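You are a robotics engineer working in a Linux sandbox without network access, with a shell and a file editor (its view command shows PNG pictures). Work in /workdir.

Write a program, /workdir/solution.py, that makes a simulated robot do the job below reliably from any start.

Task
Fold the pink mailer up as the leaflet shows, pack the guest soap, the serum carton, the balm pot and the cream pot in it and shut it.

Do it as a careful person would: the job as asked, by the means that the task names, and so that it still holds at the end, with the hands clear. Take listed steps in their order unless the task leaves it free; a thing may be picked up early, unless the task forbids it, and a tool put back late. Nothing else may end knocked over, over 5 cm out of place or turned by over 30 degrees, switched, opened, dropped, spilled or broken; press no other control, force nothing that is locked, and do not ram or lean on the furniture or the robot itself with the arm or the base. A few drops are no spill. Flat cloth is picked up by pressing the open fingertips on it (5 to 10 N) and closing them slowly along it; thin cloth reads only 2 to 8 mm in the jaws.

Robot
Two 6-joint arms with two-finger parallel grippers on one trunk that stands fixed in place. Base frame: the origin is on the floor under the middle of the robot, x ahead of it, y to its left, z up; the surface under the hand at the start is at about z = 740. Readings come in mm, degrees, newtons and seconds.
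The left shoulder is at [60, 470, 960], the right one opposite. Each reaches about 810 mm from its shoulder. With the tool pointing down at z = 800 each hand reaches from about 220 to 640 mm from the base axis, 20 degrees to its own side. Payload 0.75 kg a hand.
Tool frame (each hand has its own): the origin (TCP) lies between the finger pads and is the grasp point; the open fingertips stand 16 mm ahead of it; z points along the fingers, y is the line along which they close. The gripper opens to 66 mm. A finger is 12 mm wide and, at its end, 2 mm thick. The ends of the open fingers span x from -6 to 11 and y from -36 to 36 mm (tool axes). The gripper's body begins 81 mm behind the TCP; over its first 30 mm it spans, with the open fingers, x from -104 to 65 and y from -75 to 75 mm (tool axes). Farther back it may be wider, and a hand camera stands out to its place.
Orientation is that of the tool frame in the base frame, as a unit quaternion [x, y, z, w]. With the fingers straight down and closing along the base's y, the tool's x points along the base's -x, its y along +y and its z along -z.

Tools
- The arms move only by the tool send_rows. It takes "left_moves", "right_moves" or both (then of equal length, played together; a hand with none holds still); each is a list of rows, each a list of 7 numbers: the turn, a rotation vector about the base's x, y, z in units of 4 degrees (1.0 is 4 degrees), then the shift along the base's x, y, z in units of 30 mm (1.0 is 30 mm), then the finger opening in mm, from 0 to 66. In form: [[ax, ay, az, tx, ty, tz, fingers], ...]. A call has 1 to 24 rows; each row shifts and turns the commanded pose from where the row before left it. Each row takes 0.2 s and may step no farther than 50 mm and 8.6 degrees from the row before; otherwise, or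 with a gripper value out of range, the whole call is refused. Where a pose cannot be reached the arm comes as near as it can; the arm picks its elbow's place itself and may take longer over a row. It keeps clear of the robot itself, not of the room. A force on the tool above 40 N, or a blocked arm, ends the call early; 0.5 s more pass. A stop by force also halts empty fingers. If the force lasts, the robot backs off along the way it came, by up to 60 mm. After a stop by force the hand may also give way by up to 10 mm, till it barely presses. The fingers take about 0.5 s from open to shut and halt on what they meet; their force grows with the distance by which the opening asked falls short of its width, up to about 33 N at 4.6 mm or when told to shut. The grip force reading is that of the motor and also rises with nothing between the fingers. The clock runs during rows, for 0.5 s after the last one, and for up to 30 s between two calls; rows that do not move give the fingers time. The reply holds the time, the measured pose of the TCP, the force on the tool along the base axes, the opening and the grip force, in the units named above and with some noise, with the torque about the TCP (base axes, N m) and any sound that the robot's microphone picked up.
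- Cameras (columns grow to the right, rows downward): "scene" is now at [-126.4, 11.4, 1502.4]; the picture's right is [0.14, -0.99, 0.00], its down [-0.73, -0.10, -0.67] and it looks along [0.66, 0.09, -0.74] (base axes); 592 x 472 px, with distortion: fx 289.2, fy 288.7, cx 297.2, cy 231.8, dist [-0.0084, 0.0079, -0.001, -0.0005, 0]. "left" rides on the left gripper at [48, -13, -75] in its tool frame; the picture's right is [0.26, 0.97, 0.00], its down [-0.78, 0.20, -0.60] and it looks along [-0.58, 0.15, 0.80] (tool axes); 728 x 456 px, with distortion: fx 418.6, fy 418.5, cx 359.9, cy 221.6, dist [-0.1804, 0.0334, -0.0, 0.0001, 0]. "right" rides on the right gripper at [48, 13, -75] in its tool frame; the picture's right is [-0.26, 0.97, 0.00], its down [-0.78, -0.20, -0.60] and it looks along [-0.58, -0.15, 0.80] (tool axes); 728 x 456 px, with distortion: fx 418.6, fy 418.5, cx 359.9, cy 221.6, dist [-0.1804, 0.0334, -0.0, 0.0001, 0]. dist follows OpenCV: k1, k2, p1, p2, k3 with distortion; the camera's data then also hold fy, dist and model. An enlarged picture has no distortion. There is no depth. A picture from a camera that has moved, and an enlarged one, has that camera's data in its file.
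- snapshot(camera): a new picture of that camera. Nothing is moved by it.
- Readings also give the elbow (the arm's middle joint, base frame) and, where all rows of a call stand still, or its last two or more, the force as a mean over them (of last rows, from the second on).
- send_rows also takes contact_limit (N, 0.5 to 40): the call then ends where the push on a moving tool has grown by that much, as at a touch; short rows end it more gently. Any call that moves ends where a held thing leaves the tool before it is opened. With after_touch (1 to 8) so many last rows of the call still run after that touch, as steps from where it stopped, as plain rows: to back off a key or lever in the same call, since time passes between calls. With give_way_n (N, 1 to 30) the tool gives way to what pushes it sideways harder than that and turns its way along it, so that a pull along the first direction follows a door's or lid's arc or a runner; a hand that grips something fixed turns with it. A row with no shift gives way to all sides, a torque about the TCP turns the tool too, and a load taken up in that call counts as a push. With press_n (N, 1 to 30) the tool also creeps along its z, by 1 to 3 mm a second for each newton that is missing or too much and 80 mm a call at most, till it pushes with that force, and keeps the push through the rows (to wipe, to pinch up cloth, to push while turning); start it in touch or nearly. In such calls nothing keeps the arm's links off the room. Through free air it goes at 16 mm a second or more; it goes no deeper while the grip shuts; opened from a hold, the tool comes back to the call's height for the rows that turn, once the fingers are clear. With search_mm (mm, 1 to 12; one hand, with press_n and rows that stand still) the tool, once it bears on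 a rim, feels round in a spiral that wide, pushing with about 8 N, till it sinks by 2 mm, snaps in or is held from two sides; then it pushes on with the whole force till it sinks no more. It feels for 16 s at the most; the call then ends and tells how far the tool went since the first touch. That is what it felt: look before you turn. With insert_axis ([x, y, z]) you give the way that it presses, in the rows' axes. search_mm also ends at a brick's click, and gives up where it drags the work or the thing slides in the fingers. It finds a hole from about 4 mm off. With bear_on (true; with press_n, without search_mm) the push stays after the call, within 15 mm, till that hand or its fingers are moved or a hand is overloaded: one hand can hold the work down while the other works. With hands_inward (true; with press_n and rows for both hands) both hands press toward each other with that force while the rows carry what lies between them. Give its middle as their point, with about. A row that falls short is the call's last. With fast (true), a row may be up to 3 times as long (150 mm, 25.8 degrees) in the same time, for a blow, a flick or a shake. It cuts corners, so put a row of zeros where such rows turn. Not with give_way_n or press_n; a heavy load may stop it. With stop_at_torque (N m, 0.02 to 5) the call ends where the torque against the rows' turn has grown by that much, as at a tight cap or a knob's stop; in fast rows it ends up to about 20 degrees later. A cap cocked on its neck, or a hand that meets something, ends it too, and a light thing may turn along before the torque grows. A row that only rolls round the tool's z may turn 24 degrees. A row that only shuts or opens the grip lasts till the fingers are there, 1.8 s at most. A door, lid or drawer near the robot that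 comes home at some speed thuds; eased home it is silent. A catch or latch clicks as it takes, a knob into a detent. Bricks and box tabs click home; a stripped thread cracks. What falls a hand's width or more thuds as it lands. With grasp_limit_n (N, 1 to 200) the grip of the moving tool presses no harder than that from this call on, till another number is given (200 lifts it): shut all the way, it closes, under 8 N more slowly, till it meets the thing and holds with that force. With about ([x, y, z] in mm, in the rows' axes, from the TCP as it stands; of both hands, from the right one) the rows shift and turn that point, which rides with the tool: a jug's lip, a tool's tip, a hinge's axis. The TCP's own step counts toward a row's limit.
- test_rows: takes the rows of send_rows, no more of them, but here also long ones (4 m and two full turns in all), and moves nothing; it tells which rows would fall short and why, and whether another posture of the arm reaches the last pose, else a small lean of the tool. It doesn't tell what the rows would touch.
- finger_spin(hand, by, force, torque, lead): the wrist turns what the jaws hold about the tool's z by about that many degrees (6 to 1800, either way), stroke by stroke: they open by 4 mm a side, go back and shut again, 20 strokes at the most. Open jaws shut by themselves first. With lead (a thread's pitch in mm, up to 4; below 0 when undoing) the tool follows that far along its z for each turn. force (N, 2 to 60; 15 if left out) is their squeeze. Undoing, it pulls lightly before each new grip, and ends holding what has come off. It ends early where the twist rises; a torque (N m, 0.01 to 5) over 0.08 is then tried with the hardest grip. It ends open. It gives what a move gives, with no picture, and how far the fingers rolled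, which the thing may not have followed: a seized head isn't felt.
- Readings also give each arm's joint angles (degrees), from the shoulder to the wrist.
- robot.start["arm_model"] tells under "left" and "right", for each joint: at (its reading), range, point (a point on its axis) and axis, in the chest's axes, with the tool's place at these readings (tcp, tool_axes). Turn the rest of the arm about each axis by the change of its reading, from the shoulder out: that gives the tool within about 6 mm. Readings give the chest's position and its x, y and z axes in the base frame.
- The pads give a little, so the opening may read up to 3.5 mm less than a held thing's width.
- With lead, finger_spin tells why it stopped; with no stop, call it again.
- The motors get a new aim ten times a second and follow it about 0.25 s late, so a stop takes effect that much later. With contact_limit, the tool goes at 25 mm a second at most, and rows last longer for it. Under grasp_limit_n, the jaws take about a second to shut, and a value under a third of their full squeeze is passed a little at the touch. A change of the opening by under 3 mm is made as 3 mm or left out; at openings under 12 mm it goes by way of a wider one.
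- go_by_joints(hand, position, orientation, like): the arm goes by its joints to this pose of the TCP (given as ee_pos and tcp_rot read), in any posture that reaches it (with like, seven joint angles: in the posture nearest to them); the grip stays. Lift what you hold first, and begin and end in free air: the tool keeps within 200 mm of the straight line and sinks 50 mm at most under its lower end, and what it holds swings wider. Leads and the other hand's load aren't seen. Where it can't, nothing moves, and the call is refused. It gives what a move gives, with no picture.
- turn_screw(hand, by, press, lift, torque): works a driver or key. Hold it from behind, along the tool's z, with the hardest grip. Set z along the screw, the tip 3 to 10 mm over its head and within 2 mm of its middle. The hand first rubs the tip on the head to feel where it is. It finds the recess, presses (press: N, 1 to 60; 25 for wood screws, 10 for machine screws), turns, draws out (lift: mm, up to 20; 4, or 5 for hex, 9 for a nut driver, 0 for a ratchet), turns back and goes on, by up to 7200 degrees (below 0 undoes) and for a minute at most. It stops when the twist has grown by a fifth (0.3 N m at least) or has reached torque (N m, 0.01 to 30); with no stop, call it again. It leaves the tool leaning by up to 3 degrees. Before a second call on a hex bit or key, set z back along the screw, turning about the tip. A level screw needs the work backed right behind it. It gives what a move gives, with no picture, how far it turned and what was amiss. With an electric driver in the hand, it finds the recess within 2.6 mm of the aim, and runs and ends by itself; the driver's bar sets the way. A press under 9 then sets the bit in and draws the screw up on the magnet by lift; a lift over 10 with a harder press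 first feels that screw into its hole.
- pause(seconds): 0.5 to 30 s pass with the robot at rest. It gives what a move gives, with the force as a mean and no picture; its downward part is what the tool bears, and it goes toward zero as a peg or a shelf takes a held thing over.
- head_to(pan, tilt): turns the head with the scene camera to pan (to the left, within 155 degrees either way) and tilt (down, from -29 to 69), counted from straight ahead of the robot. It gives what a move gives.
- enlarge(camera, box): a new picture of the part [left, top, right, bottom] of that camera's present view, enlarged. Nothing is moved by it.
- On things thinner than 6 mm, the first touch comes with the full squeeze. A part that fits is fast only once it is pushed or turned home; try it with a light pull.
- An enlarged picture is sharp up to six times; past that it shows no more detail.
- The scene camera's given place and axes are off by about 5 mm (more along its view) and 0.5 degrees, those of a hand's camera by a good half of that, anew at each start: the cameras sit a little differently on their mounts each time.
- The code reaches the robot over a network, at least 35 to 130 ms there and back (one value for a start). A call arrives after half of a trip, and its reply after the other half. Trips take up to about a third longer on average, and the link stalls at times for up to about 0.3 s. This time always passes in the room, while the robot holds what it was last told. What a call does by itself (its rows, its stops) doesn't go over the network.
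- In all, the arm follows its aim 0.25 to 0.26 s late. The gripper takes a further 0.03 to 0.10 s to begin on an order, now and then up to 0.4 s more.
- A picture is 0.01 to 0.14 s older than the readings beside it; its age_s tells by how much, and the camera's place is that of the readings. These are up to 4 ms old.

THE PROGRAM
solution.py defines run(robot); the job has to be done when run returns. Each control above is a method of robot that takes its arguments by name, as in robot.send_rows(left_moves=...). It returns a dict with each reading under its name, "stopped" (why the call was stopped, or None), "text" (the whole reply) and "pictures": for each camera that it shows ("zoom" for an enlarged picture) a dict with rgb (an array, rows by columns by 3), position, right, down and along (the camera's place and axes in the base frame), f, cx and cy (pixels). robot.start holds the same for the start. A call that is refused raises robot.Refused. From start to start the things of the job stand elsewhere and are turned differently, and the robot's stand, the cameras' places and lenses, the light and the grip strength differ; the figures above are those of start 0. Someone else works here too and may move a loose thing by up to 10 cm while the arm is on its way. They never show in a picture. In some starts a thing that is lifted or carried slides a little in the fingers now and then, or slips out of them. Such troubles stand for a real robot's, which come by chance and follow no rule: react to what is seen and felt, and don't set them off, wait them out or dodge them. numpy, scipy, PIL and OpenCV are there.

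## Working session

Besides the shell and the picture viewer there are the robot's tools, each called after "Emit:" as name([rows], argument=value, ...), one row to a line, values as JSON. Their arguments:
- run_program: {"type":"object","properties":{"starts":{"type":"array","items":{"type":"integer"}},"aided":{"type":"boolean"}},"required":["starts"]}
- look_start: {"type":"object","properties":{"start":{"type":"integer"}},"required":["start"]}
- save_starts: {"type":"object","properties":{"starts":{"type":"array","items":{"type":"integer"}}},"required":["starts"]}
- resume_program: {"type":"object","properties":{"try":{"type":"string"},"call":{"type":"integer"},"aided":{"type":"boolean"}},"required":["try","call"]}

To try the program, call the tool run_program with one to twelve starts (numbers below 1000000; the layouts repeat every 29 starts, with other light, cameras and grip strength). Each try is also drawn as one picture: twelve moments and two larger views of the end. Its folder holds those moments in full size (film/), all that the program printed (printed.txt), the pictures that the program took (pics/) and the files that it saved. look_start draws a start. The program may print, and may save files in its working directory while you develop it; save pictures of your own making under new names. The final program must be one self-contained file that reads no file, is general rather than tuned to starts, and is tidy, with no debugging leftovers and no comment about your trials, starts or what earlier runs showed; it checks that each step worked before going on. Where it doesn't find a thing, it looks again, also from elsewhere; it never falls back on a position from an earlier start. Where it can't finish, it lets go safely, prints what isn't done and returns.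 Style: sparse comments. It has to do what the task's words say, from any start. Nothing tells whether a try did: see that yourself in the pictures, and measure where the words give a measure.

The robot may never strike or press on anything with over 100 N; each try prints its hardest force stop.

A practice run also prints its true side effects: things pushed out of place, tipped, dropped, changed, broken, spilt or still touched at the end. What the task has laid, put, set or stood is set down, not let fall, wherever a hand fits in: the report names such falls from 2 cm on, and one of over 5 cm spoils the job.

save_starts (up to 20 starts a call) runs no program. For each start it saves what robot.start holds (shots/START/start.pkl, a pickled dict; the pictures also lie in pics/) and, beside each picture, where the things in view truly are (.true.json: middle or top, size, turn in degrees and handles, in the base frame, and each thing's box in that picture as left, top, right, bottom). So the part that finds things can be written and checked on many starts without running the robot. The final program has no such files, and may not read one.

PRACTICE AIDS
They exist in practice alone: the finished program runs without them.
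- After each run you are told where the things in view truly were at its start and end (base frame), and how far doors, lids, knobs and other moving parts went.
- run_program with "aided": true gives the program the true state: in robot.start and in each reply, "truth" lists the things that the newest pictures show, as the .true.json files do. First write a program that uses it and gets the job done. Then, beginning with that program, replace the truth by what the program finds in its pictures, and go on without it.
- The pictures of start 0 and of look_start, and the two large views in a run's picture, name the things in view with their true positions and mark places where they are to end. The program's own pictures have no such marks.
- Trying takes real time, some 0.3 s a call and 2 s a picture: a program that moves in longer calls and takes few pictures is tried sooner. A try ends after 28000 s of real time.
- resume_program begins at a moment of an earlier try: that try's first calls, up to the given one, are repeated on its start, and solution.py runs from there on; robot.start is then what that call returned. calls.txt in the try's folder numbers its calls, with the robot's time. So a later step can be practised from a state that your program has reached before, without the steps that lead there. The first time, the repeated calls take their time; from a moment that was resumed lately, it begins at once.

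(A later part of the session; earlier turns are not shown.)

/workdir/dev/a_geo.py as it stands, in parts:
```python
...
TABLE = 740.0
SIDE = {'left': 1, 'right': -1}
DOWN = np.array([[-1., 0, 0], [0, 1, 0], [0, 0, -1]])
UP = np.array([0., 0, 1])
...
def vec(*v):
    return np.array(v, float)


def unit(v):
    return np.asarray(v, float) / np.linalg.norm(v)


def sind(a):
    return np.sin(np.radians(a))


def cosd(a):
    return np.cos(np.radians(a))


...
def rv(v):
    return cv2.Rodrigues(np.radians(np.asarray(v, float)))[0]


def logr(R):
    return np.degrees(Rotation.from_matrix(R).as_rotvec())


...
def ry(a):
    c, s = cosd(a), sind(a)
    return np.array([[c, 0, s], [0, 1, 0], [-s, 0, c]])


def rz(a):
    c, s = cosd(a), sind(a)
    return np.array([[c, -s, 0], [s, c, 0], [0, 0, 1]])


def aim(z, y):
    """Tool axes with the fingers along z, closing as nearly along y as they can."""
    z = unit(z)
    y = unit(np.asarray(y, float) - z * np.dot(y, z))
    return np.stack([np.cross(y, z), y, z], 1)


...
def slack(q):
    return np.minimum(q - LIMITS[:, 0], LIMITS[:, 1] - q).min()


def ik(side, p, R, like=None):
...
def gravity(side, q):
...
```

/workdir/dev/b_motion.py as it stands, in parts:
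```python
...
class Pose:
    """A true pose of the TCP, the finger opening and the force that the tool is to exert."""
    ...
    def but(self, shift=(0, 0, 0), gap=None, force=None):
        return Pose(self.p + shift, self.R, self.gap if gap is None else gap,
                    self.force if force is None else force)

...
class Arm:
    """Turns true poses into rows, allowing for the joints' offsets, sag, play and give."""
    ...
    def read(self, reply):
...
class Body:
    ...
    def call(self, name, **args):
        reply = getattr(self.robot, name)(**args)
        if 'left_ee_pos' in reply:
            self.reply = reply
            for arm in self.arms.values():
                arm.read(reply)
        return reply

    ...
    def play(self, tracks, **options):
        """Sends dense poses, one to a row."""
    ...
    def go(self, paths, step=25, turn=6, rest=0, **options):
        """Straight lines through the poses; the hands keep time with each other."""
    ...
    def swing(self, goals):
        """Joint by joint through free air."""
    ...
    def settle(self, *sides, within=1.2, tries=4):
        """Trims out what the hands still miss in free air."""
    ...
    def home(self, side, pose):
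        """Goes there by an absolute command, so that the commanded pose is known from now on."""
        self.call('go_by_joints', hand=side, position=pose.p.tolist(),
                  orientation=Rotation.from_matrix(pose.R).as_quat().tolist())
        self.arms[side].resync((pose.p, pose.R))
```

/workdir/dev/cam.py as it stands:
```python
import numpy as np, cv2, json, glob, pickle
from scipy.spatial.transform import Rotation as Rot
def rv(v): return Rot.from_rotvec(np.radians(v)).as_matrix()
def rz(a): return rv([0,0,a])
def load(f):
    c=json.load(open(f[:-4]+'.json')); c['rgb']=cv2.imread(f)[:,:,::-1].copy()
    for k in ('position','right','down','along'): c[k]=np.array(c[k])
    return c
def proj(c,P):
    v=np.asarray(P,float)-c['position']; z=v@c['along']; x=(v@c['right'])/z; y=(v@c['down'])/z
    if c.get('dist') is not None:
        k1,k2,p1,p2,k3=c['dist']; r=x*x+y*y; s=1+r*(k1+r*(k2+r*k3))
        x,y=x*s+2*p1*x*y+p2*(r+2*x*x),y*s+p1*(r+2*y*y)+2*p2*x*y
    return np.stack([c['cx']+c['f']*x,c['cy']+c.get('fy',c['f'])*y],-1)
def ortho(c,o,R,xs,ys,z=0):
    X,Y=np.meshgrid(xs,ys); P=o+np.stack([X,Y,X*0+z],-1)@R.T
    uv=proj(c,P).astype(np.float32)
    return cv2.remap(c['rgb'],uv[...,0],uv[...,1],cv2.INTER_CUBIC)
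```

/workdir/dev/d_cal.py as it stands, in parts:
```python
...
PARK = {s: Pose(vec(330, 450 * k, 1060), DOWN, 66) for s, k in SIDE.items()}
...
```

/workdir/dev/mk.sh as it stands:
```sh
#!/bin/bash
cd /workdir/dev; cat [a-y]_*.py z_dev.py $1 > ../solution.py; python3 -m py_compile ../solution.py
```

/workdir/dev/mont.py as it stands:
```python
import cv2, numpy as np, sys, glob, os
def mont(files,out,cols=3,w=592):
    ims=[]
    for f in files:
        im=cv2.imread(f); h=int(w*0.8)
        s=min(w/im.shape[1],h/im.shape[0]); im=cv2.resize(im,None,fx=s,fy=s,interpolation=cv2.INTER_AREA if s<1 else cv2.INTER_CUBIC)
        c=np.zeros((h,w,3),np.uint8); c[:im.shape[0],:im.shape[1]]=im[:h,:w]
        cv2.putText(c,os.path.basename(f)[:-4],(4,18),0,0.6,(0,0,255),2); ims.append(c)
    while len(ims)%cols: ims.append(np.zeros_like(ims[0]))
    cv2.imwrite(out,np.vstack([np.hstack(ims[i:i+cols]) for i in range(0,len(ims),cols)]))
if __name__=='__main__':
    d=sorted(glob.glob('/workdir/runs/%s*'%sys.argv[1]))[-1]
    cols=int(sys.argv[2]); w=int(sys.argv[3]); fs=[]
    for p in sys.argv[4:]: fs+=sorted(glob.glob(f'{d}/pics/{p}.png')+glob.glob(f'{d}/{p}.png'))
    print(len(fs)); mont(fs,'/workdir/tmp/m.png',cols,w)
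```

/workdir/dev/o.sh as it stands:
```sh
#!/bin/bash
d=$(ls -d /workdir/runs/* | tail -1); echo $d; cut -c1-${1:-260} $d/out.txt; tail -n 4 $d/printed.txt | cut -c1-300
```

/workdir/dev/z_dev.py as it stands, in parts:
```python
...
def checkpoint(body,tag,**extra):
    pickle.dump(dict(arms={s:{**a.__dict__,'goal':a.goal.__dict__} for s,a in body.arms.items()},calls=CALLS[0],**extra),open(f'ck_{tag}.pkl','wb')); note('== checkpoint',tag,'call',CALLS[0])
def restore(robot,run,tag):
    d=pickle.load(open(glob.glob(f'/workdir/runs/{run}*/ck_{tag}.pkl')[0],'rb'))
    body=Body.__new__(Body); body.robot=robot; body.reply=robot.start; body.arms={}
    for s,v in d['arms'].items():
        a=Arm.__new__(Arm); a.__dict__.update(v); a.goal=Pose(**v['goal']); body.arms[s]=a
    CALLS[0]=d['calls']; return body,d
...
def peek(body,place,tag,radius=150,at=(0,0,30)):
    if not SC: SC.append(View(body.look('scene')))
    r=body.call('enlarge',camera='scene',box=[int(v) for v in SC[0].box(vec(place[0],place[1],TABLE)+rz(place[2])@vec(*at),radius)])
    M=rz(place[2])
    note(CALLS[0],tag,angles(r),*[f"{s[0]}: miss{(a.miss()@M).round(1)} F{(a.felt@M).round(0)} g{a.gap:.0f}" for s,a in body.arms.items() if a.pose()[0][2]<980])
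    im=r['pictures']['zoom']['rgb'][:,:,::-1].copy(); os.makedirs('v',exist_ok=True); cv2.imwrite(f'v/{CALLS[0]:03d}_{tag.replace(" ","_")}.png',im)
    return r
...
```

View /workdir/tmp/m.png

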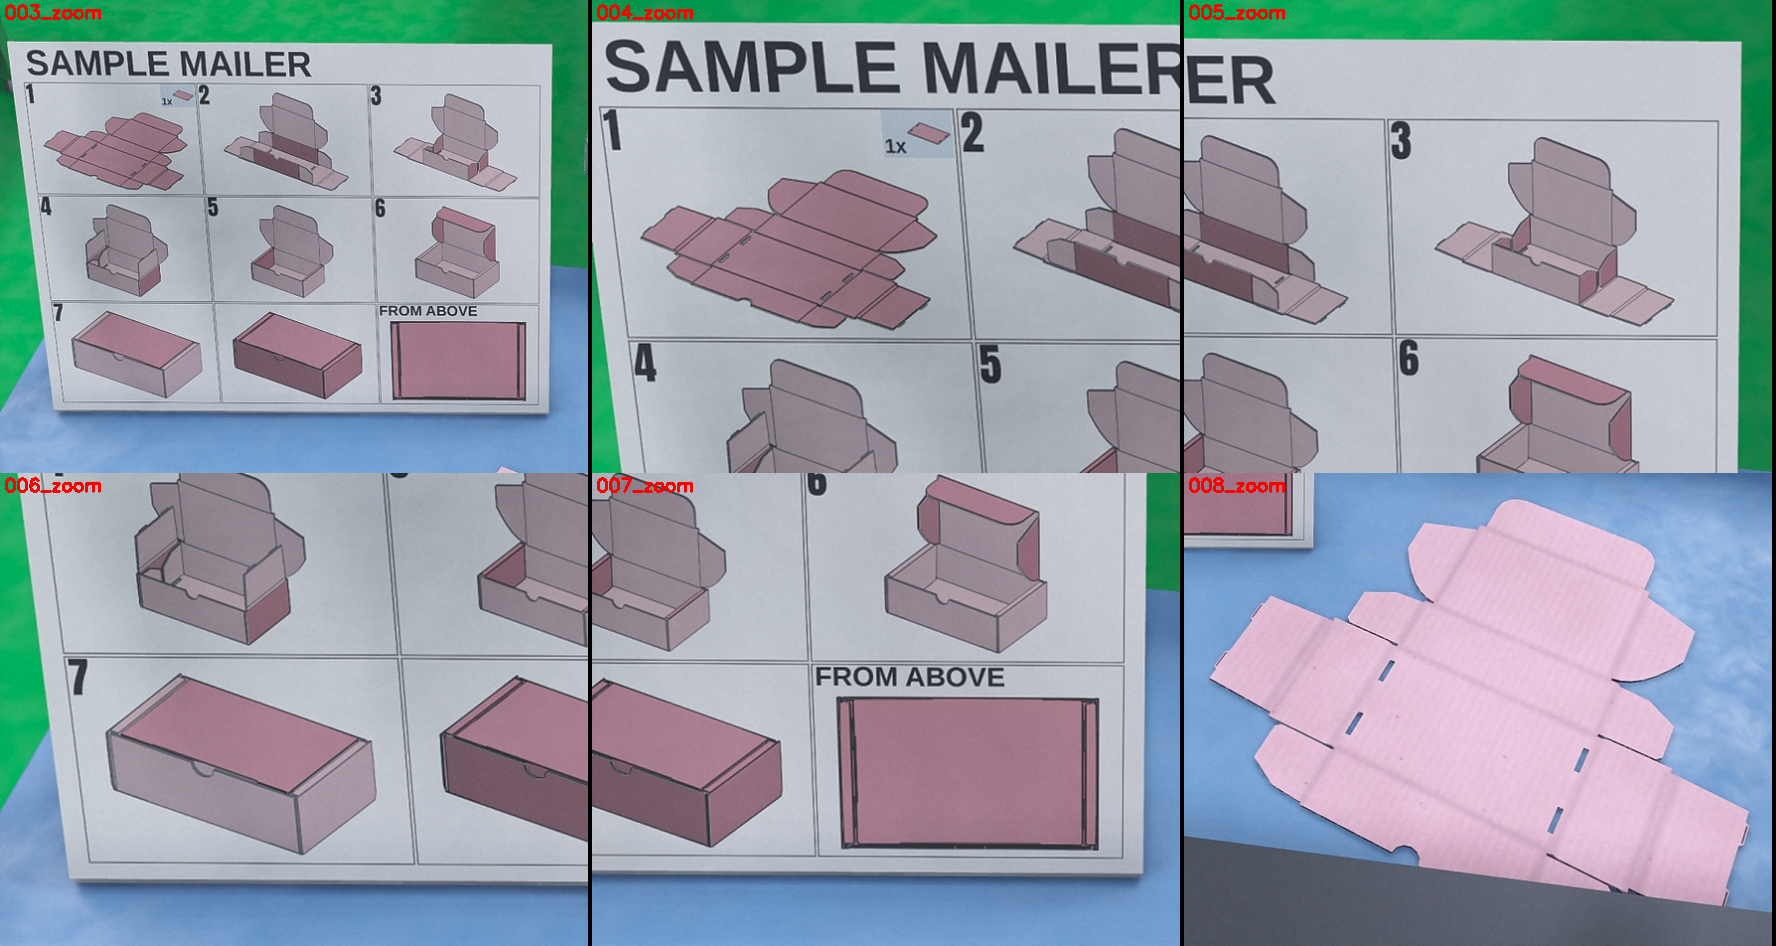

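```bash
cd /workdir && cat > dev/e8.py <<'E'
def run(robot):
    body,d=restore(robot,'010','cal'); place=d['place']
    M=rz(place[2]); O=vec(place[0],place[1],TABLE)
    def at(p,R,gap=0,force=(0,0,0),f=0):
        return Pose(O+M@(vec(*p)-R@vec(0,f*(gap/2+.5),16.5)),M@R,gap,M@vec(*force))
    Rl=aim([.5,.15,-1],[0,1,0])
    if abs(ik('left',at([-40,20,60],Rl).p,M@Rl)[5])>110: Rl=Rl@rz(180)
    body.swing({'left':at([-40,20,150],Rl)}); body.go({'left':at([-40,20,15],Rl)}); body.settle('left')
    body.go({'left':[at([-40,20,2.8],Rl),at([-40,20,2.8],Rl,force=(0,0,-14))]},step=5)
    R=aim([-sind(18),0,-cosd(18)],[-1,0,0]); f=-1
    if abs(ik('right',at([150,80,60],R).p,M@R)[5])>110: R=R@rz(180); f=1
    G=50
    body.swing({'right':at([152,80,150],R,G,f=f)}); body.go({'right':at([152,80,12],R,G,f=f)}); body.settle('right'); 
    P=lambda t: peek(body,place,t,110,(110,70,20))
    P('ready')
    body.go({'right':[at([152,80,1.5],R,G,f=f),at([152,80,1.5],R,G,(0,0,-2),f=f)]},step=4); P('down')
    checkpoint(body,'down',place=place)
    def arc(a,r=53,F=4): 
        d=vec(cosd(a),0,sind(a)); return at(vec(90,80,1.4)+r*d,R,G,-F*d,f=f)
    body.go({'right':[at([143,80,1.5],R,G,(0,0,-2),f=f),at([143,80,1.5],R,G,(-4,0,-2),f=f)]},step=3); P('push')
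    for A in ([0,3,6,9],[13,17,21,25],[30,35,40,45]):
        body.go({'right':[arc(a) for a in A]},step=3); P(f'arc {A[-1]}')
    for A in (60,90,120,150):
        body.go({'right':[arc(a,40,0) for a in (A-15,A) if a>45]},step=5); P(f'fold {A}')
        body.go({'right':[arc(a,40,0) for a in range(A-15,max(A-76,14),-15)]},step=8); P(f'back {A}')
        body.go({'right':[arc(a,40,0) for a in range(max(A-75,15),A+1,15)]},step=8)
    body.go({'right':body.arms['right'].goal.but(UP*100)}); P('off'); body.call('pause',seconds=20); P('later')
E
dev/mk.sh e8.py
```

```text
(no output)
```

Emit:
resume_program(try="010_start18", call=30, aided=true)

```text
start 18: the program ran to its end; ended at 147 s after 49 calls; force stops 0; side effects: gift box is still touched; picture: runs/012_start18/film.png
truly, at the start (base frame, mm): pink mailer middle [367.0, -97.0, 741.0], turned -98.0 degrees; guest soap middle [462.0, 315.0, 758.0], turned 133.0 degrees; pink mailer inside top [371.0, -97.0, 743.0], turned -98.0 degrees; serum carton middle [331.0, 322.0, 759.0], turned 124.0 degrees; balm pot middle [402.0, 386.0, 757.0], turned 139.0 degrees; cream pot middle [389.0, 253.0, 759.0], turned 117.0 degrees; sample board middle [396.0, 320.0, 744.0], turned 129.0 degrees; pink mailer left front ear middle [298.0, 28.0, 741.0], turned to -0.0 degrees (shut 90.0, open 0.0); mailer leaflet middle [650.0, 275.0, 873.0], turned -90.0 degrees; pink mailer front wall middle [282.0, -86.0, 741.0], turned to 0.0 degrees (shut 90.0, open 0.0); pink mailer left outer wall middle [383.0, 25.0, 741.0], turned to -0.0 degrees (shut 90.0, open 0.0); pink mailer left wall top middle [387.0, 57.0, 741.0], turned to 0.0 degrees (shut 90.0, open 0.0); pink mailer left inner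 wall middle [391.0, 88.0, 741.0], turned to 0.0 degrees (shut 90.0, open 0.0); pink mailer left back ear middle [465.0, 6.0, 741.0], turned to 0.0 degrees (shut 90.0, open 0.0); pink mailer right front ear middle [268.0, -200.0, 741.0], turned to -0.0 degrees (shut 90.0, open 0.0); pink mailer back wall middle [452.0, -108.0, 741.0], turned to -0.0 degrees (shut 90.0, open 0.0)
truly, at the end (base frame, mm): pink mailer middle [366.0, -96.0, 741.0], turned -97.0 degrees; guest soap middle [462.0, 315.0, 758.0], turned 133.0 degrees; pink mailer inside top [370.0, -96.0, 743.0], turned -97.0 degrees; serum carton middle [331.0, 322.0, 759.0], turned 124.0 degrees; balm pot middle [402.0, 386.0, 757.0], turned 139.0 degrees; cream pot middle [389.0, 253.0, 759.0], turned 117.0 degrees; pink mailer left outer wall middle [382.0, 26.0, 742.0], turned to 0.0 degrees (shut 90.0, open 0.0); pink mailer back wall middle [451.0, -107.0, 741.0], turned to 0.0 degrees (shut 90.0, open 0.0); pink mailer left back ear middle [465.0, 7.0, 742.0], turned to 0.0 degrees (shut 90.0, open 0.0); pink mailer left wall top middle [387.0, 58.0, 742.0], turned to -0.0 degrees (shut 90.0, open 0.0); pink mailer front wall middle [282.0, -85.0, 742.0], turned to 0.0 degrees (shut 90.0, open 0.0); pink mailer left front ear middle [298.0, 29.0, 742.0], turned to 0.0 degrees (shut 90.0, open 0.0); pink mailer left inner wall middle [391.0, 89.0, 742.0], turned to -0.0 degrees (shut 90.0, open 0.0); pink mailer right back ear middle [435.0, -221.0, 741.0], turned to 0.0 degrees (shut 90.0, open 0.0); pink mailer lid middle [534.0, -118.0, 741.0], turned to -0.0 degrees (shut 90.0, open 0.0); pink mailer left lid wing middle [549.0, -15.0, 742.0], turned to 0.0 degrees (shut 90.0, open 0.0)
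truly, parts that move: pink mailer left front ear turns from 90 (shut) to 0 (open) degrees: -0 at the start, -0 to -0 on the way, 0 at the end; pink mailer front wall turns from 90 (shut) to 0 (open) degrees: 0 at the start, 0 to 0 on the way, 0 at the end; pink mailer left outer wall turns from 90 (shut) to 0 (open) degrees: -0 at the start, -0 to -0 on the way, 0 at the end; pink mailer left wall top turns from 90 (shut) to 0 (open) degrees: 0 at the start, 0 to 0 on the way, -0 at the end; pink mailer left inner wall turns from 90 (shut) to 0 (open) degrees: 0 at the start, 0 to 0 on the way, -0 at the end; pink mailer left back ear turns from 90 (shut) to 0 (open) degrees: 0 at the start, 0 to 0 on the way, 0 at the end; pink mailer right front ear turns from 90 (shut) to 0 (open) degrees: -0 at the start, -0 to -0 on the way, -0 at the end; pink mailer back wall turns from 90 (shut) to 0 (open) degrees: -0 at the start, -0 to -0 on the way, 0 at the end
```

```bash
cd /workdir && dev/o.sh; python3 dev/mont.py 012 4 440 'v/*'
```

```text
/workdir/runs/012_start18
45 ready  | [367.0, -96.0, 741.0] -98.0 t0 l: miss[-1.8 -1.5  1.9] F[ 4.  4. 14.] g0 r: miss[ 4.3 -5.4 -4.2] F[-0.  2.  1.] g50
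47 down  | [366.0, -96.0, 741.0] -98.0 t0 l: miss[-2.3 -1.6  2.1] F[ 5.  4. 12.] g0 r: miss[ 5.7 -5.9 -1.5] F[ 7. -7. 19.] g50
== checkpoint down call 47
49 push  | [366.0, -96.0, 741.0] -97.0 t0 l: miss[-2.5 -1.8  2.2] F[ 1.  2. 15.] g0 r: miss[-1.4 -0.2  0.6] F[ 3. -1.  1.] g51
51 arc 9  | [366.0, -96.0, 741.0] -97.0 t0 l: miss[-2.5 -1.8  2.2] F[ 3.  2. 14.] g0 r: miss[-6.2 -2.8 -1.9] F[-0. -0. -1.] g50
53 arc 25  | [366.0, -96.0, 741.0] -97.0 t0 l: miss[-2.5 -1.8  2.2] F[ 4.  2. 14.] g0 r: miss[-3.2 -3.2 -2.2] F[-0.  1. -2.] g50
55 arc 45  | [366.0, -96.0, 741.0] -97.0 t0 l: miss[-2.5 -1.8  2.2] F[ 3.  2. 16.] g0 r: miss[-1.1 -2.8 -4.7] F[-0. -0. -1.] g50
57 fold 60  | [366.0, -96.0, 741.0] -97.0 t0 l: miss[-2.5 -1.8  2.2] F[ 3.  2. 15.] g0 r: miss[ 3.3 -0.  -2.7] F[ 2. -1.  0.] g50
59 back 60  | [366.0, -96.0, 741.0] -97.0 t0 l: miss[-2.5 -1.8  2.2] F[ 4.  2. 15.] g0 r: miss[ 6.6 -7.5 -8. ] F[-0.  1.  1.] g50
62 fold 90  | [366.0, -96.0, 741.0] -97.0 t0 l: miss[-2.5 -1.8  2.2] F[ 4.  1. 14.] g0 r: miss[ 2.7  1.7 -3.8] F[ 0. -1.  1.] g50
64 back 90  | [366.0, -96.0, 741.0] -97.0 t0 l: miss[-2.6 -1.8  2.2] F[ 3.  1. 15.] g0 r: miss[ 6.6 -7.2 -8.3] F[ 0. -0.  1.] g50
67 fold 120  | [366.0, -96.0, 741.0] -97.0 t0 l: miss[-2.6 -1.8  2.2] F[ 2.  2. 15.] g0 r: miss[ 3.6  1.6 -3.2] F[ 2. -2.  0.] g50
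69 back 120  | [366.0, -96.0, 741.0] -97.0 t0 l: miss[-2.6 -1.9  2.2] F[ 3.  1. 14.] g0 r: miss[ 5.2 -5.4 -7.3] F[-0. -0.  1.] g50
72 fold 150  | [366.0, -96.0, 741.0] -97.0 t0 l: miss[-2.6 -1.9  2.2] F[ 3.  2. 15.] g0 r: miss[ 3.4  3.5 -1.7] F[ 1. -1.  0.] g50
74 back 150  | [366.0, -96.0, 741.0] -97.0 t0 l: miss[-2.6 -1.9  2.2] F[ 3.  2. 15.] g0 r: miss[ 5.2 -4.6 -7.7] F[-2.  3. -1.] g50
77 off  | [366.0, -96.0, 741.0] -97.0 t0 l: miss[-2.6 -1.9  2.2] F[ 2.  3. 14.] g0 r: miss[ 2.1  1.4 -5.3] F[ 0.  1. -2.] g50
79 later  | [366.0, -96.0, 741.0] -97.0 t0 l: miss[-2.7 -1.9  2.2] F[ 3.  2. 15.] g0 r: miss[ 2.5  1.1 -5.1] F[-1.  0. -2.] g50
16
```

View /workdir/tmp/m.png

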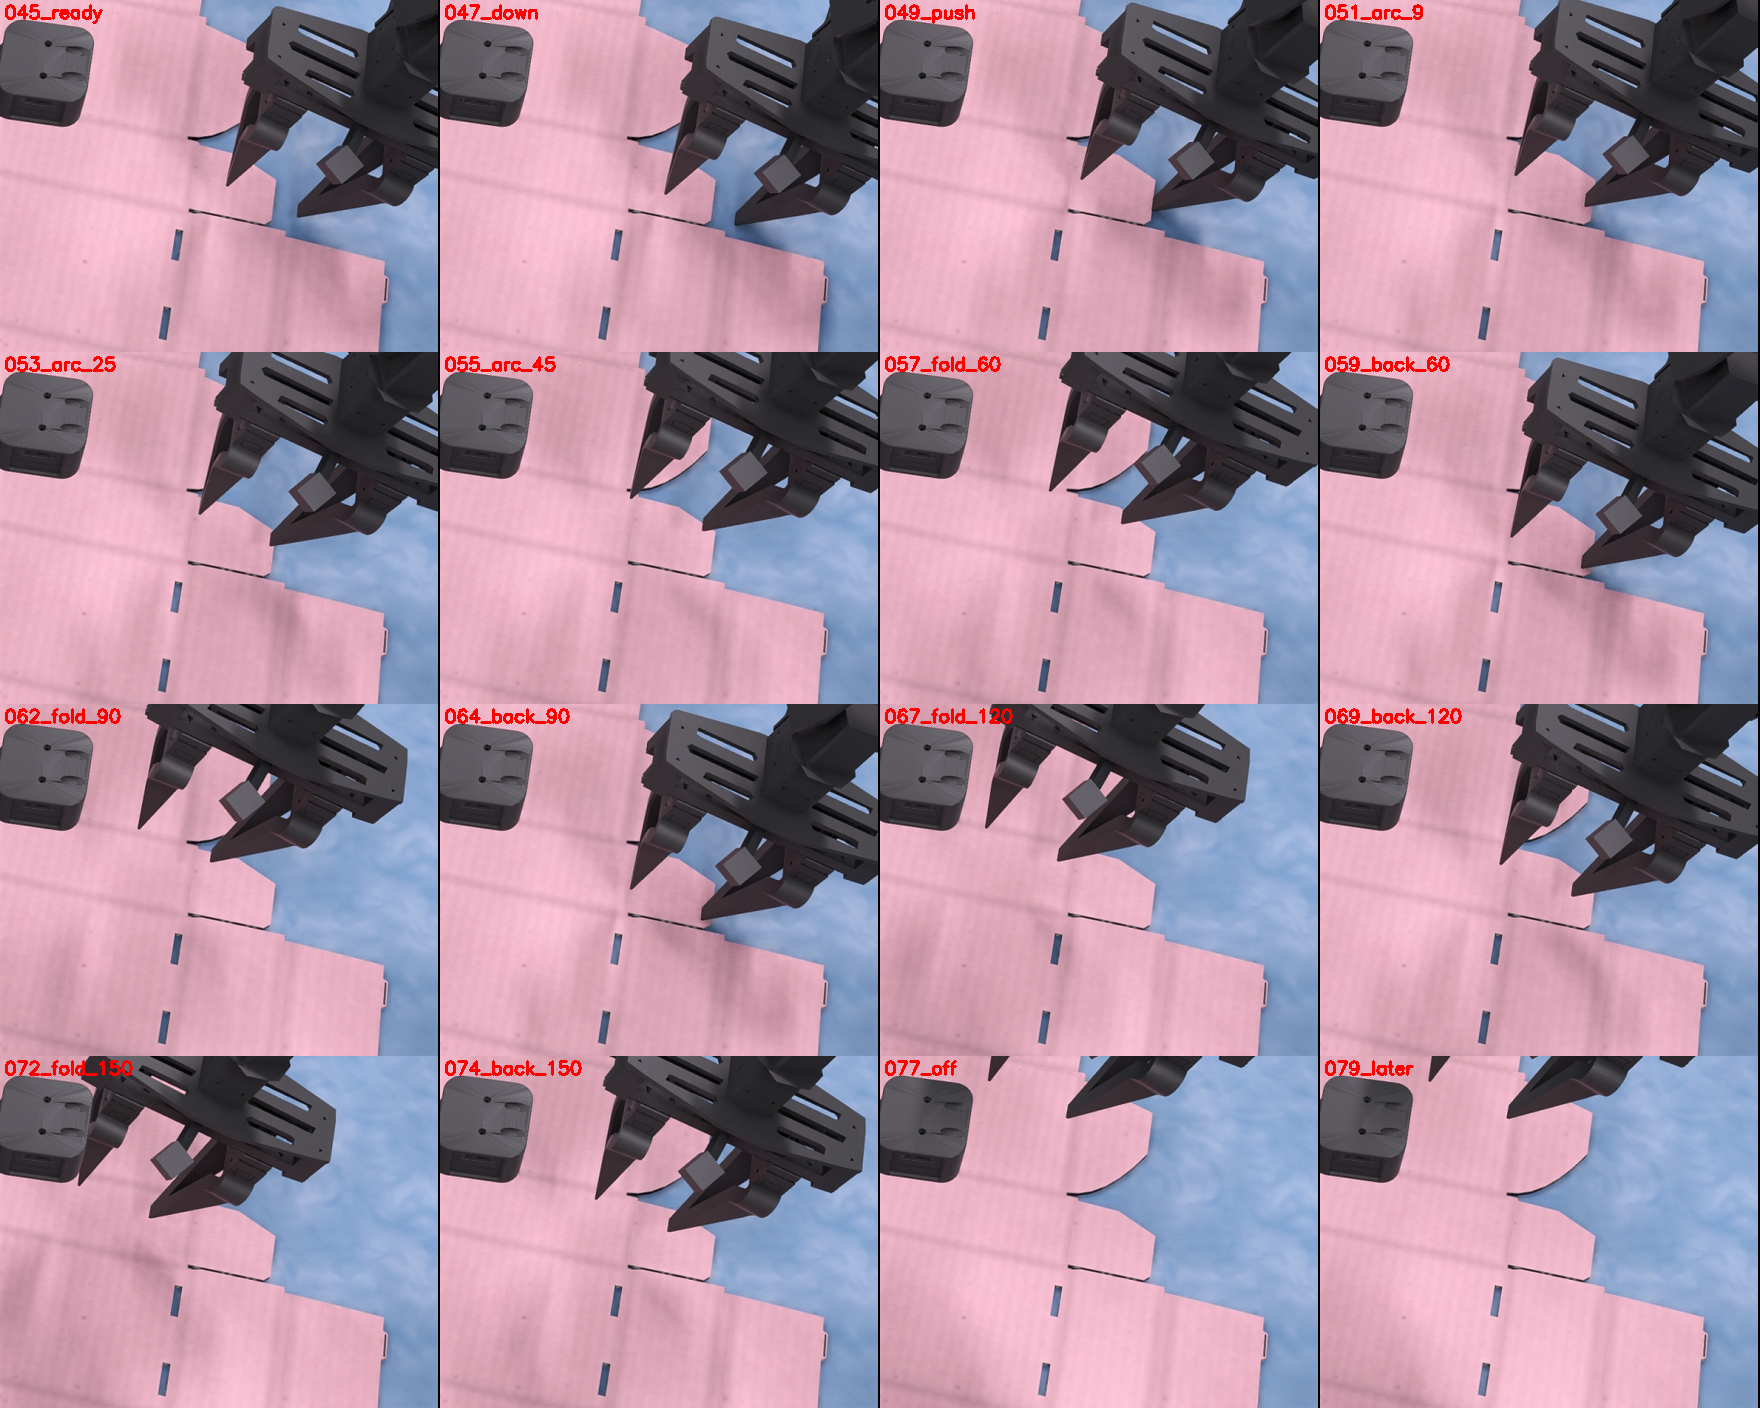

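```bash
cd /workdir && cat dev/servo.py | head -60; cat runs/010*/out.txt | cut -c1-600 | head; sed -n 30,50p runs/012*/calls.txt | cut -c1-200
```

```text
from cam import *
from scipy.optimize import least_squares
exec(open('base0.py').read()); exec(open('kin.py').read())
np.set_printoptions(precision=2)
for s in (2,5,9):
  st=pickle.load(open(f'../shots/{s}/start.pkl','rb')); L=pickle.load(open(f'../runs/006_start{s}/log.pkl','rb'))
  for h in ('right','left'):
    p0=np.array(st[h+'_ee_pos']);R0=Rot.from_quat(st[h+'_tcp_rot']).as_matrix()
    p=p0.copy();R=R0.copy(); S=[]; mv=False
    for n,k,r,_ in L:
        if n=='send_rows' and h+'_moves' in k:
            for row in k[h+'_moves']:
                pp,Rp=p,R
                p=p+np.array(row[3:6])*30; R=rv(np.array(row[:3])*4)@R
            mv=True
        if n=='pause' and mv:
            mv=False; q=joints(r,h); pm=np.array(r[h+'_ee_pos']);Rm=Rot.from_quat(r[h+'_tcp_rot']).as_matrix()
            d=ik(h,p,R,q)-ik(h,pp,Rp,q); _,_,P,A=chain(h,q)
            tau=np.cross(A,pm-P)@np.array(r[h+'_ft_force'])/1000+A@np.array(r[h+'_torque'])
            S.append((p,R,q,d,gravity(h,q),tau,ik(h,pm,Rm,q)))
    def E(x): return np.array([ik(h,p+x[:3],R@rv(x[3:6]),q)-q for p,R,q,d,g,t,q2 in S])
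    G=np.array([v[4] for v in S]); Dn=np.tanh(np.array([v[3] for v in S])/0.1); T=np.array([v[5] for v in S])
    r=least_squares(lambda x:np.r_[(E(x)-G*x[6:12]-Dn*x[12:18]).ravel(),x*.01],np.zeros(18))
    print(s,h,'off',r.x[:6],'R0',logr(R0.T@DOWN),'\n   c',r.x[6:12],'fric',r.x[12:],'rms',r.fun[:-18].reshape(-1,6).std(0))
    e=E(r.x)-G*r.x[6:12]
    print('   tau/e Nm/deg',(T*e).sum(0)/(e*e).sum(0),'corr',np.array([np.corrcoef(T[:,i],e[:,i])[0,1] for i in range(6)]), 'q-ik',np.mean([v[2]-v[6] for v in S],0))
    if s==5 and h=='left':
        for a,g,t,v in zip(E(r.x),G,T,S): print(a,g[1:5],t[:3],v[3][:3])
cal 12 0.9897731633899565 {'left': array([ 0.34,  0.36,  0.07,  1.15,  0.88, -0.81, -0.89,  1.84,  0.57, -0.24,  0.27,  0.16]), 'right': array([ 0.76,  0.15, -0.28, -0.54, -1.26,  1.67, -2.99,  0.52,  2.03,  0.17, -0.01, -0.01])} [369.18 -93.51 -97.1 ] [(array([0.27, 0.76, 0.6 , 0.17, 0.2 , 0.1 ]), array([ 0.  , -0.14, -0.23, -0.91, -0.47,  0.17])), (array([0.07, 0.67, 0.96, 0.06, 0.36, 0.44]), array([ 0.  , -0.08, -0.33, -0.44, -0.89, -0.15]))]
== checkpoint cal call 30
34 hover  | [367.0, -97.0, 741.0] -98.0 t0 l: miss[ 0.9 -2.8 -4.1] F[-1. -1.  0.] g0
[ 0.55 -0.73  2.  ]
30 66.2 s send_rows
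31 70.8 s send_rows
32 72.7 s send_rows
33 73.7 s send_rows
34 74.7 s send_rows
35 75.7 s send_rows
36 76.8 s send_rows
37 78.7 s send_rows
38 81.1 s send_rows
39 82.9 s send_rows
40 84.0 s send_rows
41 85.0 s send_rows
42 86.0 s send_rows
43 87.0 s send_rows
44 87.1 s snapshot
45 87.2 s enlarge
46 88.7 s send_rows
47 88.8 s enlarge
48 90.2 s send_rows
49 90.3 s enlarge
50 91.8 s send_rows
```

```bash
cd /workdir && cat > dev/e9.py <<'E'
def run(robot):
    body=Body(robot); rng=np.random.default_rng(1); log=[]
    C={'left':vec(400,130,900),'right':vec(400,-250,900)}
    for s in SIDE: body.home(s,PARK[s])
    for s,a in body.arms.items(): a.play[:]=0; a.sag[:]=0
    old=Arm.row
    def row(self,goal):
        r=old(self,goal); log.append(('row',self.side,ik(self.side,*self.command,like=self.q))); return r
    Arm.row=row
    def rec(tag):
        for s,a in body.arms.items(): log.append(('read',s,a.q.copy(),tag,body.reply['time'],a.felt.copy(),body.reply[s+'_torque']))
    for big in range(8):
        goals={}
        for s in SIDE:
            while True:
                R=rz(rng.uniform(-180,180))@ry(rng.uniform(0,30))@rz(rng.uniform(-180,180))@DOWN
                p=C[s]+rng.uniform(-1,1,3)*vec(70,40,20); q=ik(s,p,R)
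                if q is not None and slack(q)>25 and abs(q[5])<120 and q[4]>25 and R[1,2]*SIDE[s]<.1: break
            goals[s]=Pose(p,R,30)
        Arm.learn=lambda self:None
        body.swing(goals); rec('swing')
        for k in range(14):
            mag=rng.choice([3,8,20,40]); step=rng.choice([2,5,25]) if mag<40 else rng.choice([5,12,25])
            new={}
            for s,a in body.arms.items():
                d=unit(rng.normal(size=3)-(a.goal.p-goals[s].p)/25)*mag
                w=unit(rng.normal(size=3)-logr(a.goal.R@goals[s].R.T)/4)*rng.choice([0,0,mag/8])
                new[s]=Pose(a.goal.p+d,rv(w)@a.goal.R,30)
            body.go(new,step=step); rec((mag,step))
            if k%5==0: body.call('pause',seconds=1.5); rec('pause')
    pickle.dump(log,open('log.pkl','wb'))
E
dev/mk.sh e9.py
```

```text
(no output)
```

Emit:
run_program(starts=[18,5,47])

```text
start 18: the program ran to its end; ended at 232 s after 148 calls; force stops 0; side effects: none; picture: runs/013_start18/film.png
truly, at the start (base frame, mm): pink mailer middle [367.0, -97.0, 741.0], turned -98.0 degrees; guest soap middle [462.0, 315.0, 758.0], turned 133.0 degrees; pink mailer inside top [371.0, -97.0, 743.0], turned -98.0 degrees; serum carton middle [331.0, 322.0, 759.0], turned 124.0 degrees; balm pot middle [402.0, 386.0, 757.0], turned 139.0 degrees; cream pot middle [389.0, 253.0, 759.0], turned 117.0 degrees; sample board middle [396.0, 320.0, 744.0], turned 129.0 degrees; pink mailer left front ear middle [298.0, 28.0, 741.0], turned to -0.0 degrees (shut 90.0, open 0.0); mailer leaflet middle [650.0, 275.0, 873.0], turned -90.0 degrees; pink mailer front wall middle [282.0, -86.0, 741.0], turned to 0.0 degrees (shut 90.0, open 0.0); pink mailer left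 outer wall middle [383.0, 25.0, 741.0], turned to -0.0 degrees (shut 90.0, open 0.0); pink mailer left wall top middle [387.0, 57.0, 741.0], turned to 0.0 degrees (shut 90.0, open 0.0); pink mailer left inner wall middle [391.0, 88.0, 741.0], turned to 0.0 degrees (shut 90.0, open 0.0); pink mailer left back ear middle [465.0, 6.0, 741.0], turned to 0.0 degrees (shut 90.0, open 0.0); pink mailer right front ear middle [268.0, -200.0, 741.0], turned to -0.0 degrees (shut 90.0, open 0.0); pink mailer back wall middle [452.0, -108.0, 741.0], turned to -0.0 degrees (shut 90.0, open 0.0)
truly, at the end (base frame, mm): pink mailer middle [367.0, -97.0, 741.0], turned -98.0 degrees; guest soap middle [462.0, 315.0, 758.0], turned 133.0 degrees; pink mailer inside top [371.0, -97.0, 743.0], turned -98.0 degrees; serum carton middle [331.0, 322.0, 759.0], turned 124.0 degrees; balm pot middle [402.0, 386.0, 757.0], turned 139.0 degrees; cream pot middle [389.0, 253.0, 759.0], turned 117.0 degrees; pink mailer left inner wall middle [391.0, 88.0, 741.0], turned to 0.0 degrees (shut 90.0, open 0.0); pink mailer left wall top middle [387.0, 57.0, 741.0], turned to 0.0 degrees (shut 90.0, open 0.0); pink mailer left outer wall middle [383.0, 25.0, 741.0], turned to -0.0 degrees (shut 90.0, open 0.0); pink mailer left back ear middle [465.0, 6.0, 741.0], turned to 0.0 degrees (shut 90.0, open 0.0); pink mailer right wall top middle [347.0, -250.0, 741.0], turned to 0.0 degrees (shut 90.0, open 0.0); pink mailer right outer wall middle [351.0, -218.0, 741.0], turned to -0.0 degrees (shut 90.0, open 0.0); pink mailer right inner wall middle [343.0, -282.0, 741.0], turned to 0.0 degrees (shut 90.0, open 0.0); pink mailer left front ear middle [298.0, 28.0, 741.0], turned to -0.0 degrees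 (shut 90.0, open 0.0); pink mailer right back ear middle [435.0, -222.0, 741.0], turned to 0.0 degrees (shut 90.0, open 0.0); pink mailer left lid wing middle [549.0, -17.0, 741.0], turned to 0.0 degrees (shut 90.0, open 0.0)
truly, parts that move: pink mailer left front ear turns from 90 (shut) to 0 (open) degrees: -0 at the start, -0 to -0 on the way, -0 at the end; pink mailer front wall turns from 90 (shut) to 0 (open) degrees: 0 at the start, 0 to 0 on the way, 0 at the end; pink mailer left outer wall turns from 90 (shut) to 0 (open) degrees: -0 at the start, -0 to -0 on the way, -0 at the end; pink mailer left wall top turns from 90 (shut) to 0 (open) degrees: 0 at the start, 0 to 0 on the way, 0 at the end; pink mailer left inner wall turns from 90 (shut) to 0 (open) degrees: 0 at the start, 0 to 0 on the way, 0 at the end; pink mailer left back ear turns from 90 (shut) to 0 (open) degrees: 0 at the start, 0 to 0 on the way, 0 at the end; pink mailer right front ear turns from 90 (shut) to 0 (open) degrees: -0 at the start, -0 to -0 on the way, -0 at the end; pink mailer back wall turns from 90 (shut) to 0 (open) degrees: -0 at the start, -0 to -0 on the way, -0 at the end

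start 5: the program ran to its end; ended at 227 s after 148 calls; force stops 0; side effects: none; picture: runs/013_start5/film.png
truly, at the start (base frame, mm): pink mailer middle [420.0, -138.0, 741.0], turned -128.0 degrees; guest soap middle [429.0, 227.0, 758.0], turned 4.0 degrees; pink mailer inside top [423.0, -140.0, 743.0], turned -128.0 degrees; serum carton middle [516.0, 325.0, 759.0], turned -5.0 degrees; balm pot middle [522.0, 229.0, 757.0], turned 10.0 degrees; cream pot middle [426.0, 323.0, 759.0], turned -12.0 degrees; pink mailer front wall middle [353.0, -86.0, 741.0], turned to 0.0 degrees (shut 90.0, open 0.0); pink mailer back wall middle [488.0, -190.0, 741.0], turned to -0.0 degrees (shut 90.0, open 0.0); pink mailer left front ear middle [424.0, 4.0, 741.0], turned to -0.0 degrees (shut 90.0, open 0.0); pink mailer left outer wall middle [495.0, -41.0, 741.0], turned to -0.0 degrees (shut 90.0, open 0.0); pink mailer right front ear middle [283.0, -178.0, 741.0], turned to -0.0 degrees (shut 90.0, open 0.0); pink mailer right outer wall middle [345.0, -235.0, 741.0], turned to -0.0 degrees (shut 90.0, open 0.0); pink mailer left wall top middle [515.0, -15.0, 741.0], turned to 0.0 degrees (shut 90.0, open 0.0); pink mailer left back ear middle [557.0, -98.0, 741.0], turned to 0.0 degrees (shut 90.0, open 0.0); pink mailer right wall top middle [326.0, -261.0, 741.0], turned to 0.0 degrees (shut 90.0, open 0.0); pink mailer right back ear middle [417.0, -280.0, 741.0], turned to 0.0 degrees (shut 90.0, open 0.0)
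truly, at the end (base frame, mm): pink mailer middle [420.0, -138.0, 741.0], turned -128.0 degrees; guest soap middle [429.0, 227.0, 758.0], turned 4.0 degrees; pink mailer inside top [423.0, -140.0, 743.0], turned -128.0 degrees; serum carton middle [516.0, 325.0, 759.0], turned -5.0 degrees; balm pot middle [522.0, 229.0, 757.0], turned 10.0 degrees; cream pot middle [426.0, 323.0, 759.0], turned -12.0 degrees; pink mailer left front ear middle [424.0, 4.0, 741.0], turned to -0.0 degrees (shut 90.0, open 0.0); pink mailer left inner wall middle [534.0, 10.0, 741.0], turned to 0.0 degrees (shut 90.0, open 0.0); pink mailer right outer wall middle [345.0, -235.0, 741.0], turned to -0.0 degrees (shut 90.0, open 0.0); sample board middle [474.0, 275.0, 744.0], turned 0.0 degrees; pink mailer left wall top middle [515.0, -15.0, 741.0], turned to 0.0 degrees (shut 90.0, open 0.0); pink mailer right wall top middle [326.0, -261.0, 741.0], turned to 0.0 degrees (shut 90.0, open 0.0); pink mailer right back ear middle [417.0, -280.0, 741.0], turned to 0.0 degrees (shut 90.0, open 0.0); pink mailer right inner wall middle [306.0, -286.0, 741.0], turned to 0.0 degrees (shut 90.0, open 0.0); pink mailer left outer wall middle [495.0, -41.0, 741.0], turned to -0.0 degrees (shut 90.0, open 0.0); pink mailer right front ear middle [283.0, -178.0, 741.0], turned to -0.0 degrees (shut 90.0, open 0.0)
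truly, parts that move: pink mailer front wall turns from 90 (shut) to 0 (open) degrees: 0 at the start, 0 to 0 on the way, 0 at the end; pink mailer back wall turns from 90 (shut) to 0 (open) degrees: -0 at the start, -0 to -0 on the way, -0 at the end; pink mailer left front ear turns from 90 (shut) to 0 (open) degrees: -0 at the start, -0 to -0 on the way, -0 at the end; pink mailer left outer wall turns from 90 (shut) to 0 (open) degrees: -0 at the start, -0 to -0 on the way, -0 at the end; pink mailer right front ear turns from 90 (shut) to 0 (open) degrees: -0 at the start, -0 to -0 on the way, -0 at the end; pink mailer right outer wall turns from 90 (shut) to 0 (open) degrees: -0 at the start, -0 to -0 on the way, -0 at the end; pink mailer left wall top turns from 90 (shut) to 0 (open) degrees: 0 at the start, 0 to 0 on the way, 0 at the end; pink mailer left back ear turns from 90 (shut) to 0 (open) degrees: 0 at the start, 0 to 0 on the way, 0 at the end

start 47: the program ran to its end; ended at 234 s after 148 calls; force stops 0; side effects: none; picture: runs/013_start47/film.png
truly, at the start (base frame, mm): pink mailer middle [367.0, -97.0, 741.0], turned -98.0 degrees; guest soap middle [462.0, 315.0, 758.0], turned 133.0 degrees; pink mailer inside top [371.0, -97.0, 743.0], turned -98.0 degrees; serum carton middle [331.0, 322.0, 759.0], turned 124.0 degrees; balm pot middle [402.0, 386.0, 757.0], turned 139.0 degrees; cream pot middle [389.0, 253.0, 759.0], turned 117.0 degrees; pink mailer left outer wall middle [383.0, 25.0, 741.0], turned to -0.0 degrees (shut 90.0, open 0.0); pink mailer left front ear middle [298.0, 28.0, 741.0], turned to -0.0 degrees (shut 90.0, open 0.0); pink mailer left wall top middle [387.0, 57.0, 741.0],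 turned to 0.0 degrees (shut 90.0, open 0.0); sample board middle [396.0, 320.0, 744.0], turned 129.0 degrees; pink mailer front wall middle [282.0, -86.0, 741.0], turned to 0.0 degrees (shut 90.0, open 0.0); pink mailer left inner wall middle [391.0, 88.0, 741.0], turned to 0.0 degrees (shut 90.0, open 0.0); pink mailer left back ear middle [465.0, 6.0, 741.0], turned to 0.0 degrees (shut 90.0, open 0.0); pink mailer back wall middle [452.0, -108.0, 741.0], turned to -0.0 degrees (shut 90.0, open 0.0); mailer leaflet middle [650.0, 275.0, 873.0], turned -90.0 degrees; pink mailer right front ear middle [268.0, -200.0, 741.0], turned to -0.0 degrees (shut 90.0, open 0.0)
truly, at the end (base frame, mm): pink mailer middle [367.0, -97.0, 741.0], turned -98.0 degrees; guest soap middle [462.0, 315.0, 758.0], turned 133.0 degrees; pink mailer inside top [371.0, -97.0, 743.0], turned -98.0 degrees; serum carton middle [331.0, 322.0, 759.0], turned 124.0 degrees; balm pot middle [402.0, 386.0, 757.0], turned 139.0 degrees; cream pot middle [389.0, 253.0, 759.0], turned 117.0 degrees; pink mailer left inner wall middle [391.0, 88.0, 741.0], turned to 0.0 degrees (shut 90.0, open 0.0); pink mailer left wall top middle [387.0, 57.0, 741.0], turned to 0.0 degrees (shut 90.0, open 0.0); pink mailer left outer wall middle [383.0, 25.0, 741.0], turned to -0.0 degrees (shut 90.0, open 0.0); pink mailer left back ear middle [465.0, 6.0, 741.0], turned to 0.0 degrees (shut 90.0, open 0.0); pink mailer right wall top middle [347.0, -250.0, 741.0], turned to 0.0 degrees (shut 90.0, open 0.0); pink mailer right outer wall middle [351.0, -218.0, 741.0], turned to -0.0 degrees (shut 90.0, open 0.0); pink mailer right inner wall middle [343.0, -282.0, 741.0], turned to 0.0 degrees (shut 90.0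, open 0.0); pink mailer left front ear middle [298.0, 28.0, 741.0], turned to -0.0 degrees (shut 90.0, open 0.0); pink mailer right back ear middle [435.0, -222.0, 741.0], turned to 0.0 degrees (shut 90.0, open 0.0); pink mailer left lid wing middle [549.0, -17.0, 741.0], turned to 0.0 degrees (shut 90.0, open 0.0)
truly, parts that move: pink mailer left outer wall turns from 90 (shut) to 0 (open) degrees: -0 at the start, -0 to -0 on the way, -0 at the end; pink mailer left front ear turns from 90 (shut) to 0 (open) degrees: -0 at the start, -0 to -0 on the way, -0 at the end; pink mailer left wall top turns from 90 (shut) to 0 (open) degrees: 0 at the start, 0 to 0 on the way, 0 at the end; pink mailer front wall turns from 90 (shut) to 0 (open) degrees: 0 at the start, 0 to 0 on the way, 0 at the end; pink mailer left inner wall turns from 90 (shut) to 0 (open) degrees: 0 at the start, 0 to 0 on the way, 0 at the end; pink mailer left back ear turns from 90 (shut) to 0 (open) degrees: 0 at the start, 0 to 0 on the way, 0 at the end; pink mailer back wall turns from 90 (shut) to 0 (open) degrees: -0 at the start, -0 to -0 on the way, -0 at the end; pink mailer right front ear turns from 90 (shut) to 0 (open) degrees: -0 at the start, -0 to -0 on the way, -0 at the end
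```

```bash
ls /workdir/runs
```

```text
003_start0
004_start10
005_start10
006_start2
006_start5
006_start9
007_start2
008_start18
009_start18
010_start18
011_start18
012_start18
013_start18
013_start47
013_start5
```

```bash
cd /workdir/dev && cat > servo2.py <<'E'
import pickle,sys
exec(open('a_geo.py').read())
import matplotlib; matplotlib.use('Agg'); import matplotlib.pyplot as plt
np.set_printoptions(precision=2,suppress=True,linewidth=170)
def load(run,side):
    L=[l for l in pickle.load(open(f'../runs/{run}/log.pkl','rb')) if l[1]==side]
    out=[];rows=[]
    for l in L:
        if l[0]=='row': rows.append(l[2])
        else:
            out.append(dict(rows=np.array(rows),q=l[2],tag=l[3],g=gravity(side,l[2]),F=l[5],T=l[6])); rows=[]
    u=None
    for o in out:
        if len(o['rows']): u=o['rows'][-1]
        o['u']=u
    return out
if __name__=='__main__':
    fig,ax=plt.subplots(3,6,figsize=(18,9))
    for i,(run,side) in enumerate([('013_start18','right'),('013_start18','left'),('013_start5','right')]):
        D=load(run,side)
        q=np.array([d['q'] for d in D]);u=np.array([d['u'] for d in D]);g=np.array([d['g'] for d in D])
        dq=np.diff(q,axis=0,prepend=q[:1]); ps=np.array([d['tag']=='pause' for d in D]); sw=np.array([d['tag']=='swing' for d in D])
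        print(run,side,'creep in pause',np.abs(dq[ps]).max(0),np.abs(dq[ps]).mean(0))
        for j in range(6):
            m=~ps&~sw
            ax[i,j].scatter(np.clip(dq[m,j],-4,4),(u-q)[m,j],c=g[m,j],s=12,cmap='jet'); ax[i,j].scatter(np.clip(dq[sw,j],-4.5,4.5),(u-q)[sw,j],c='k',marker='x'); ax[i,j].grid(); ax[i,j].set_title(f'j{j+1} g {g[:,j].min():.1f}..{g[:,j].max():.1f}')
    plt.tight_layout(); plt.savefig('../tmp/a.png',dpi=90)
E
python3 servo2.py
```

```text
Traceback (most recent call last):
  File "/workdir/dev/servo2.py", line 3, in <module>
    import matplotlib; matplotlib.use('Agg'); import matplotlib.pyplot as plt
    ^^^^^^^^^^^^^^^^^
ModuleNotFoundError: No module named 'matplotlib'
```

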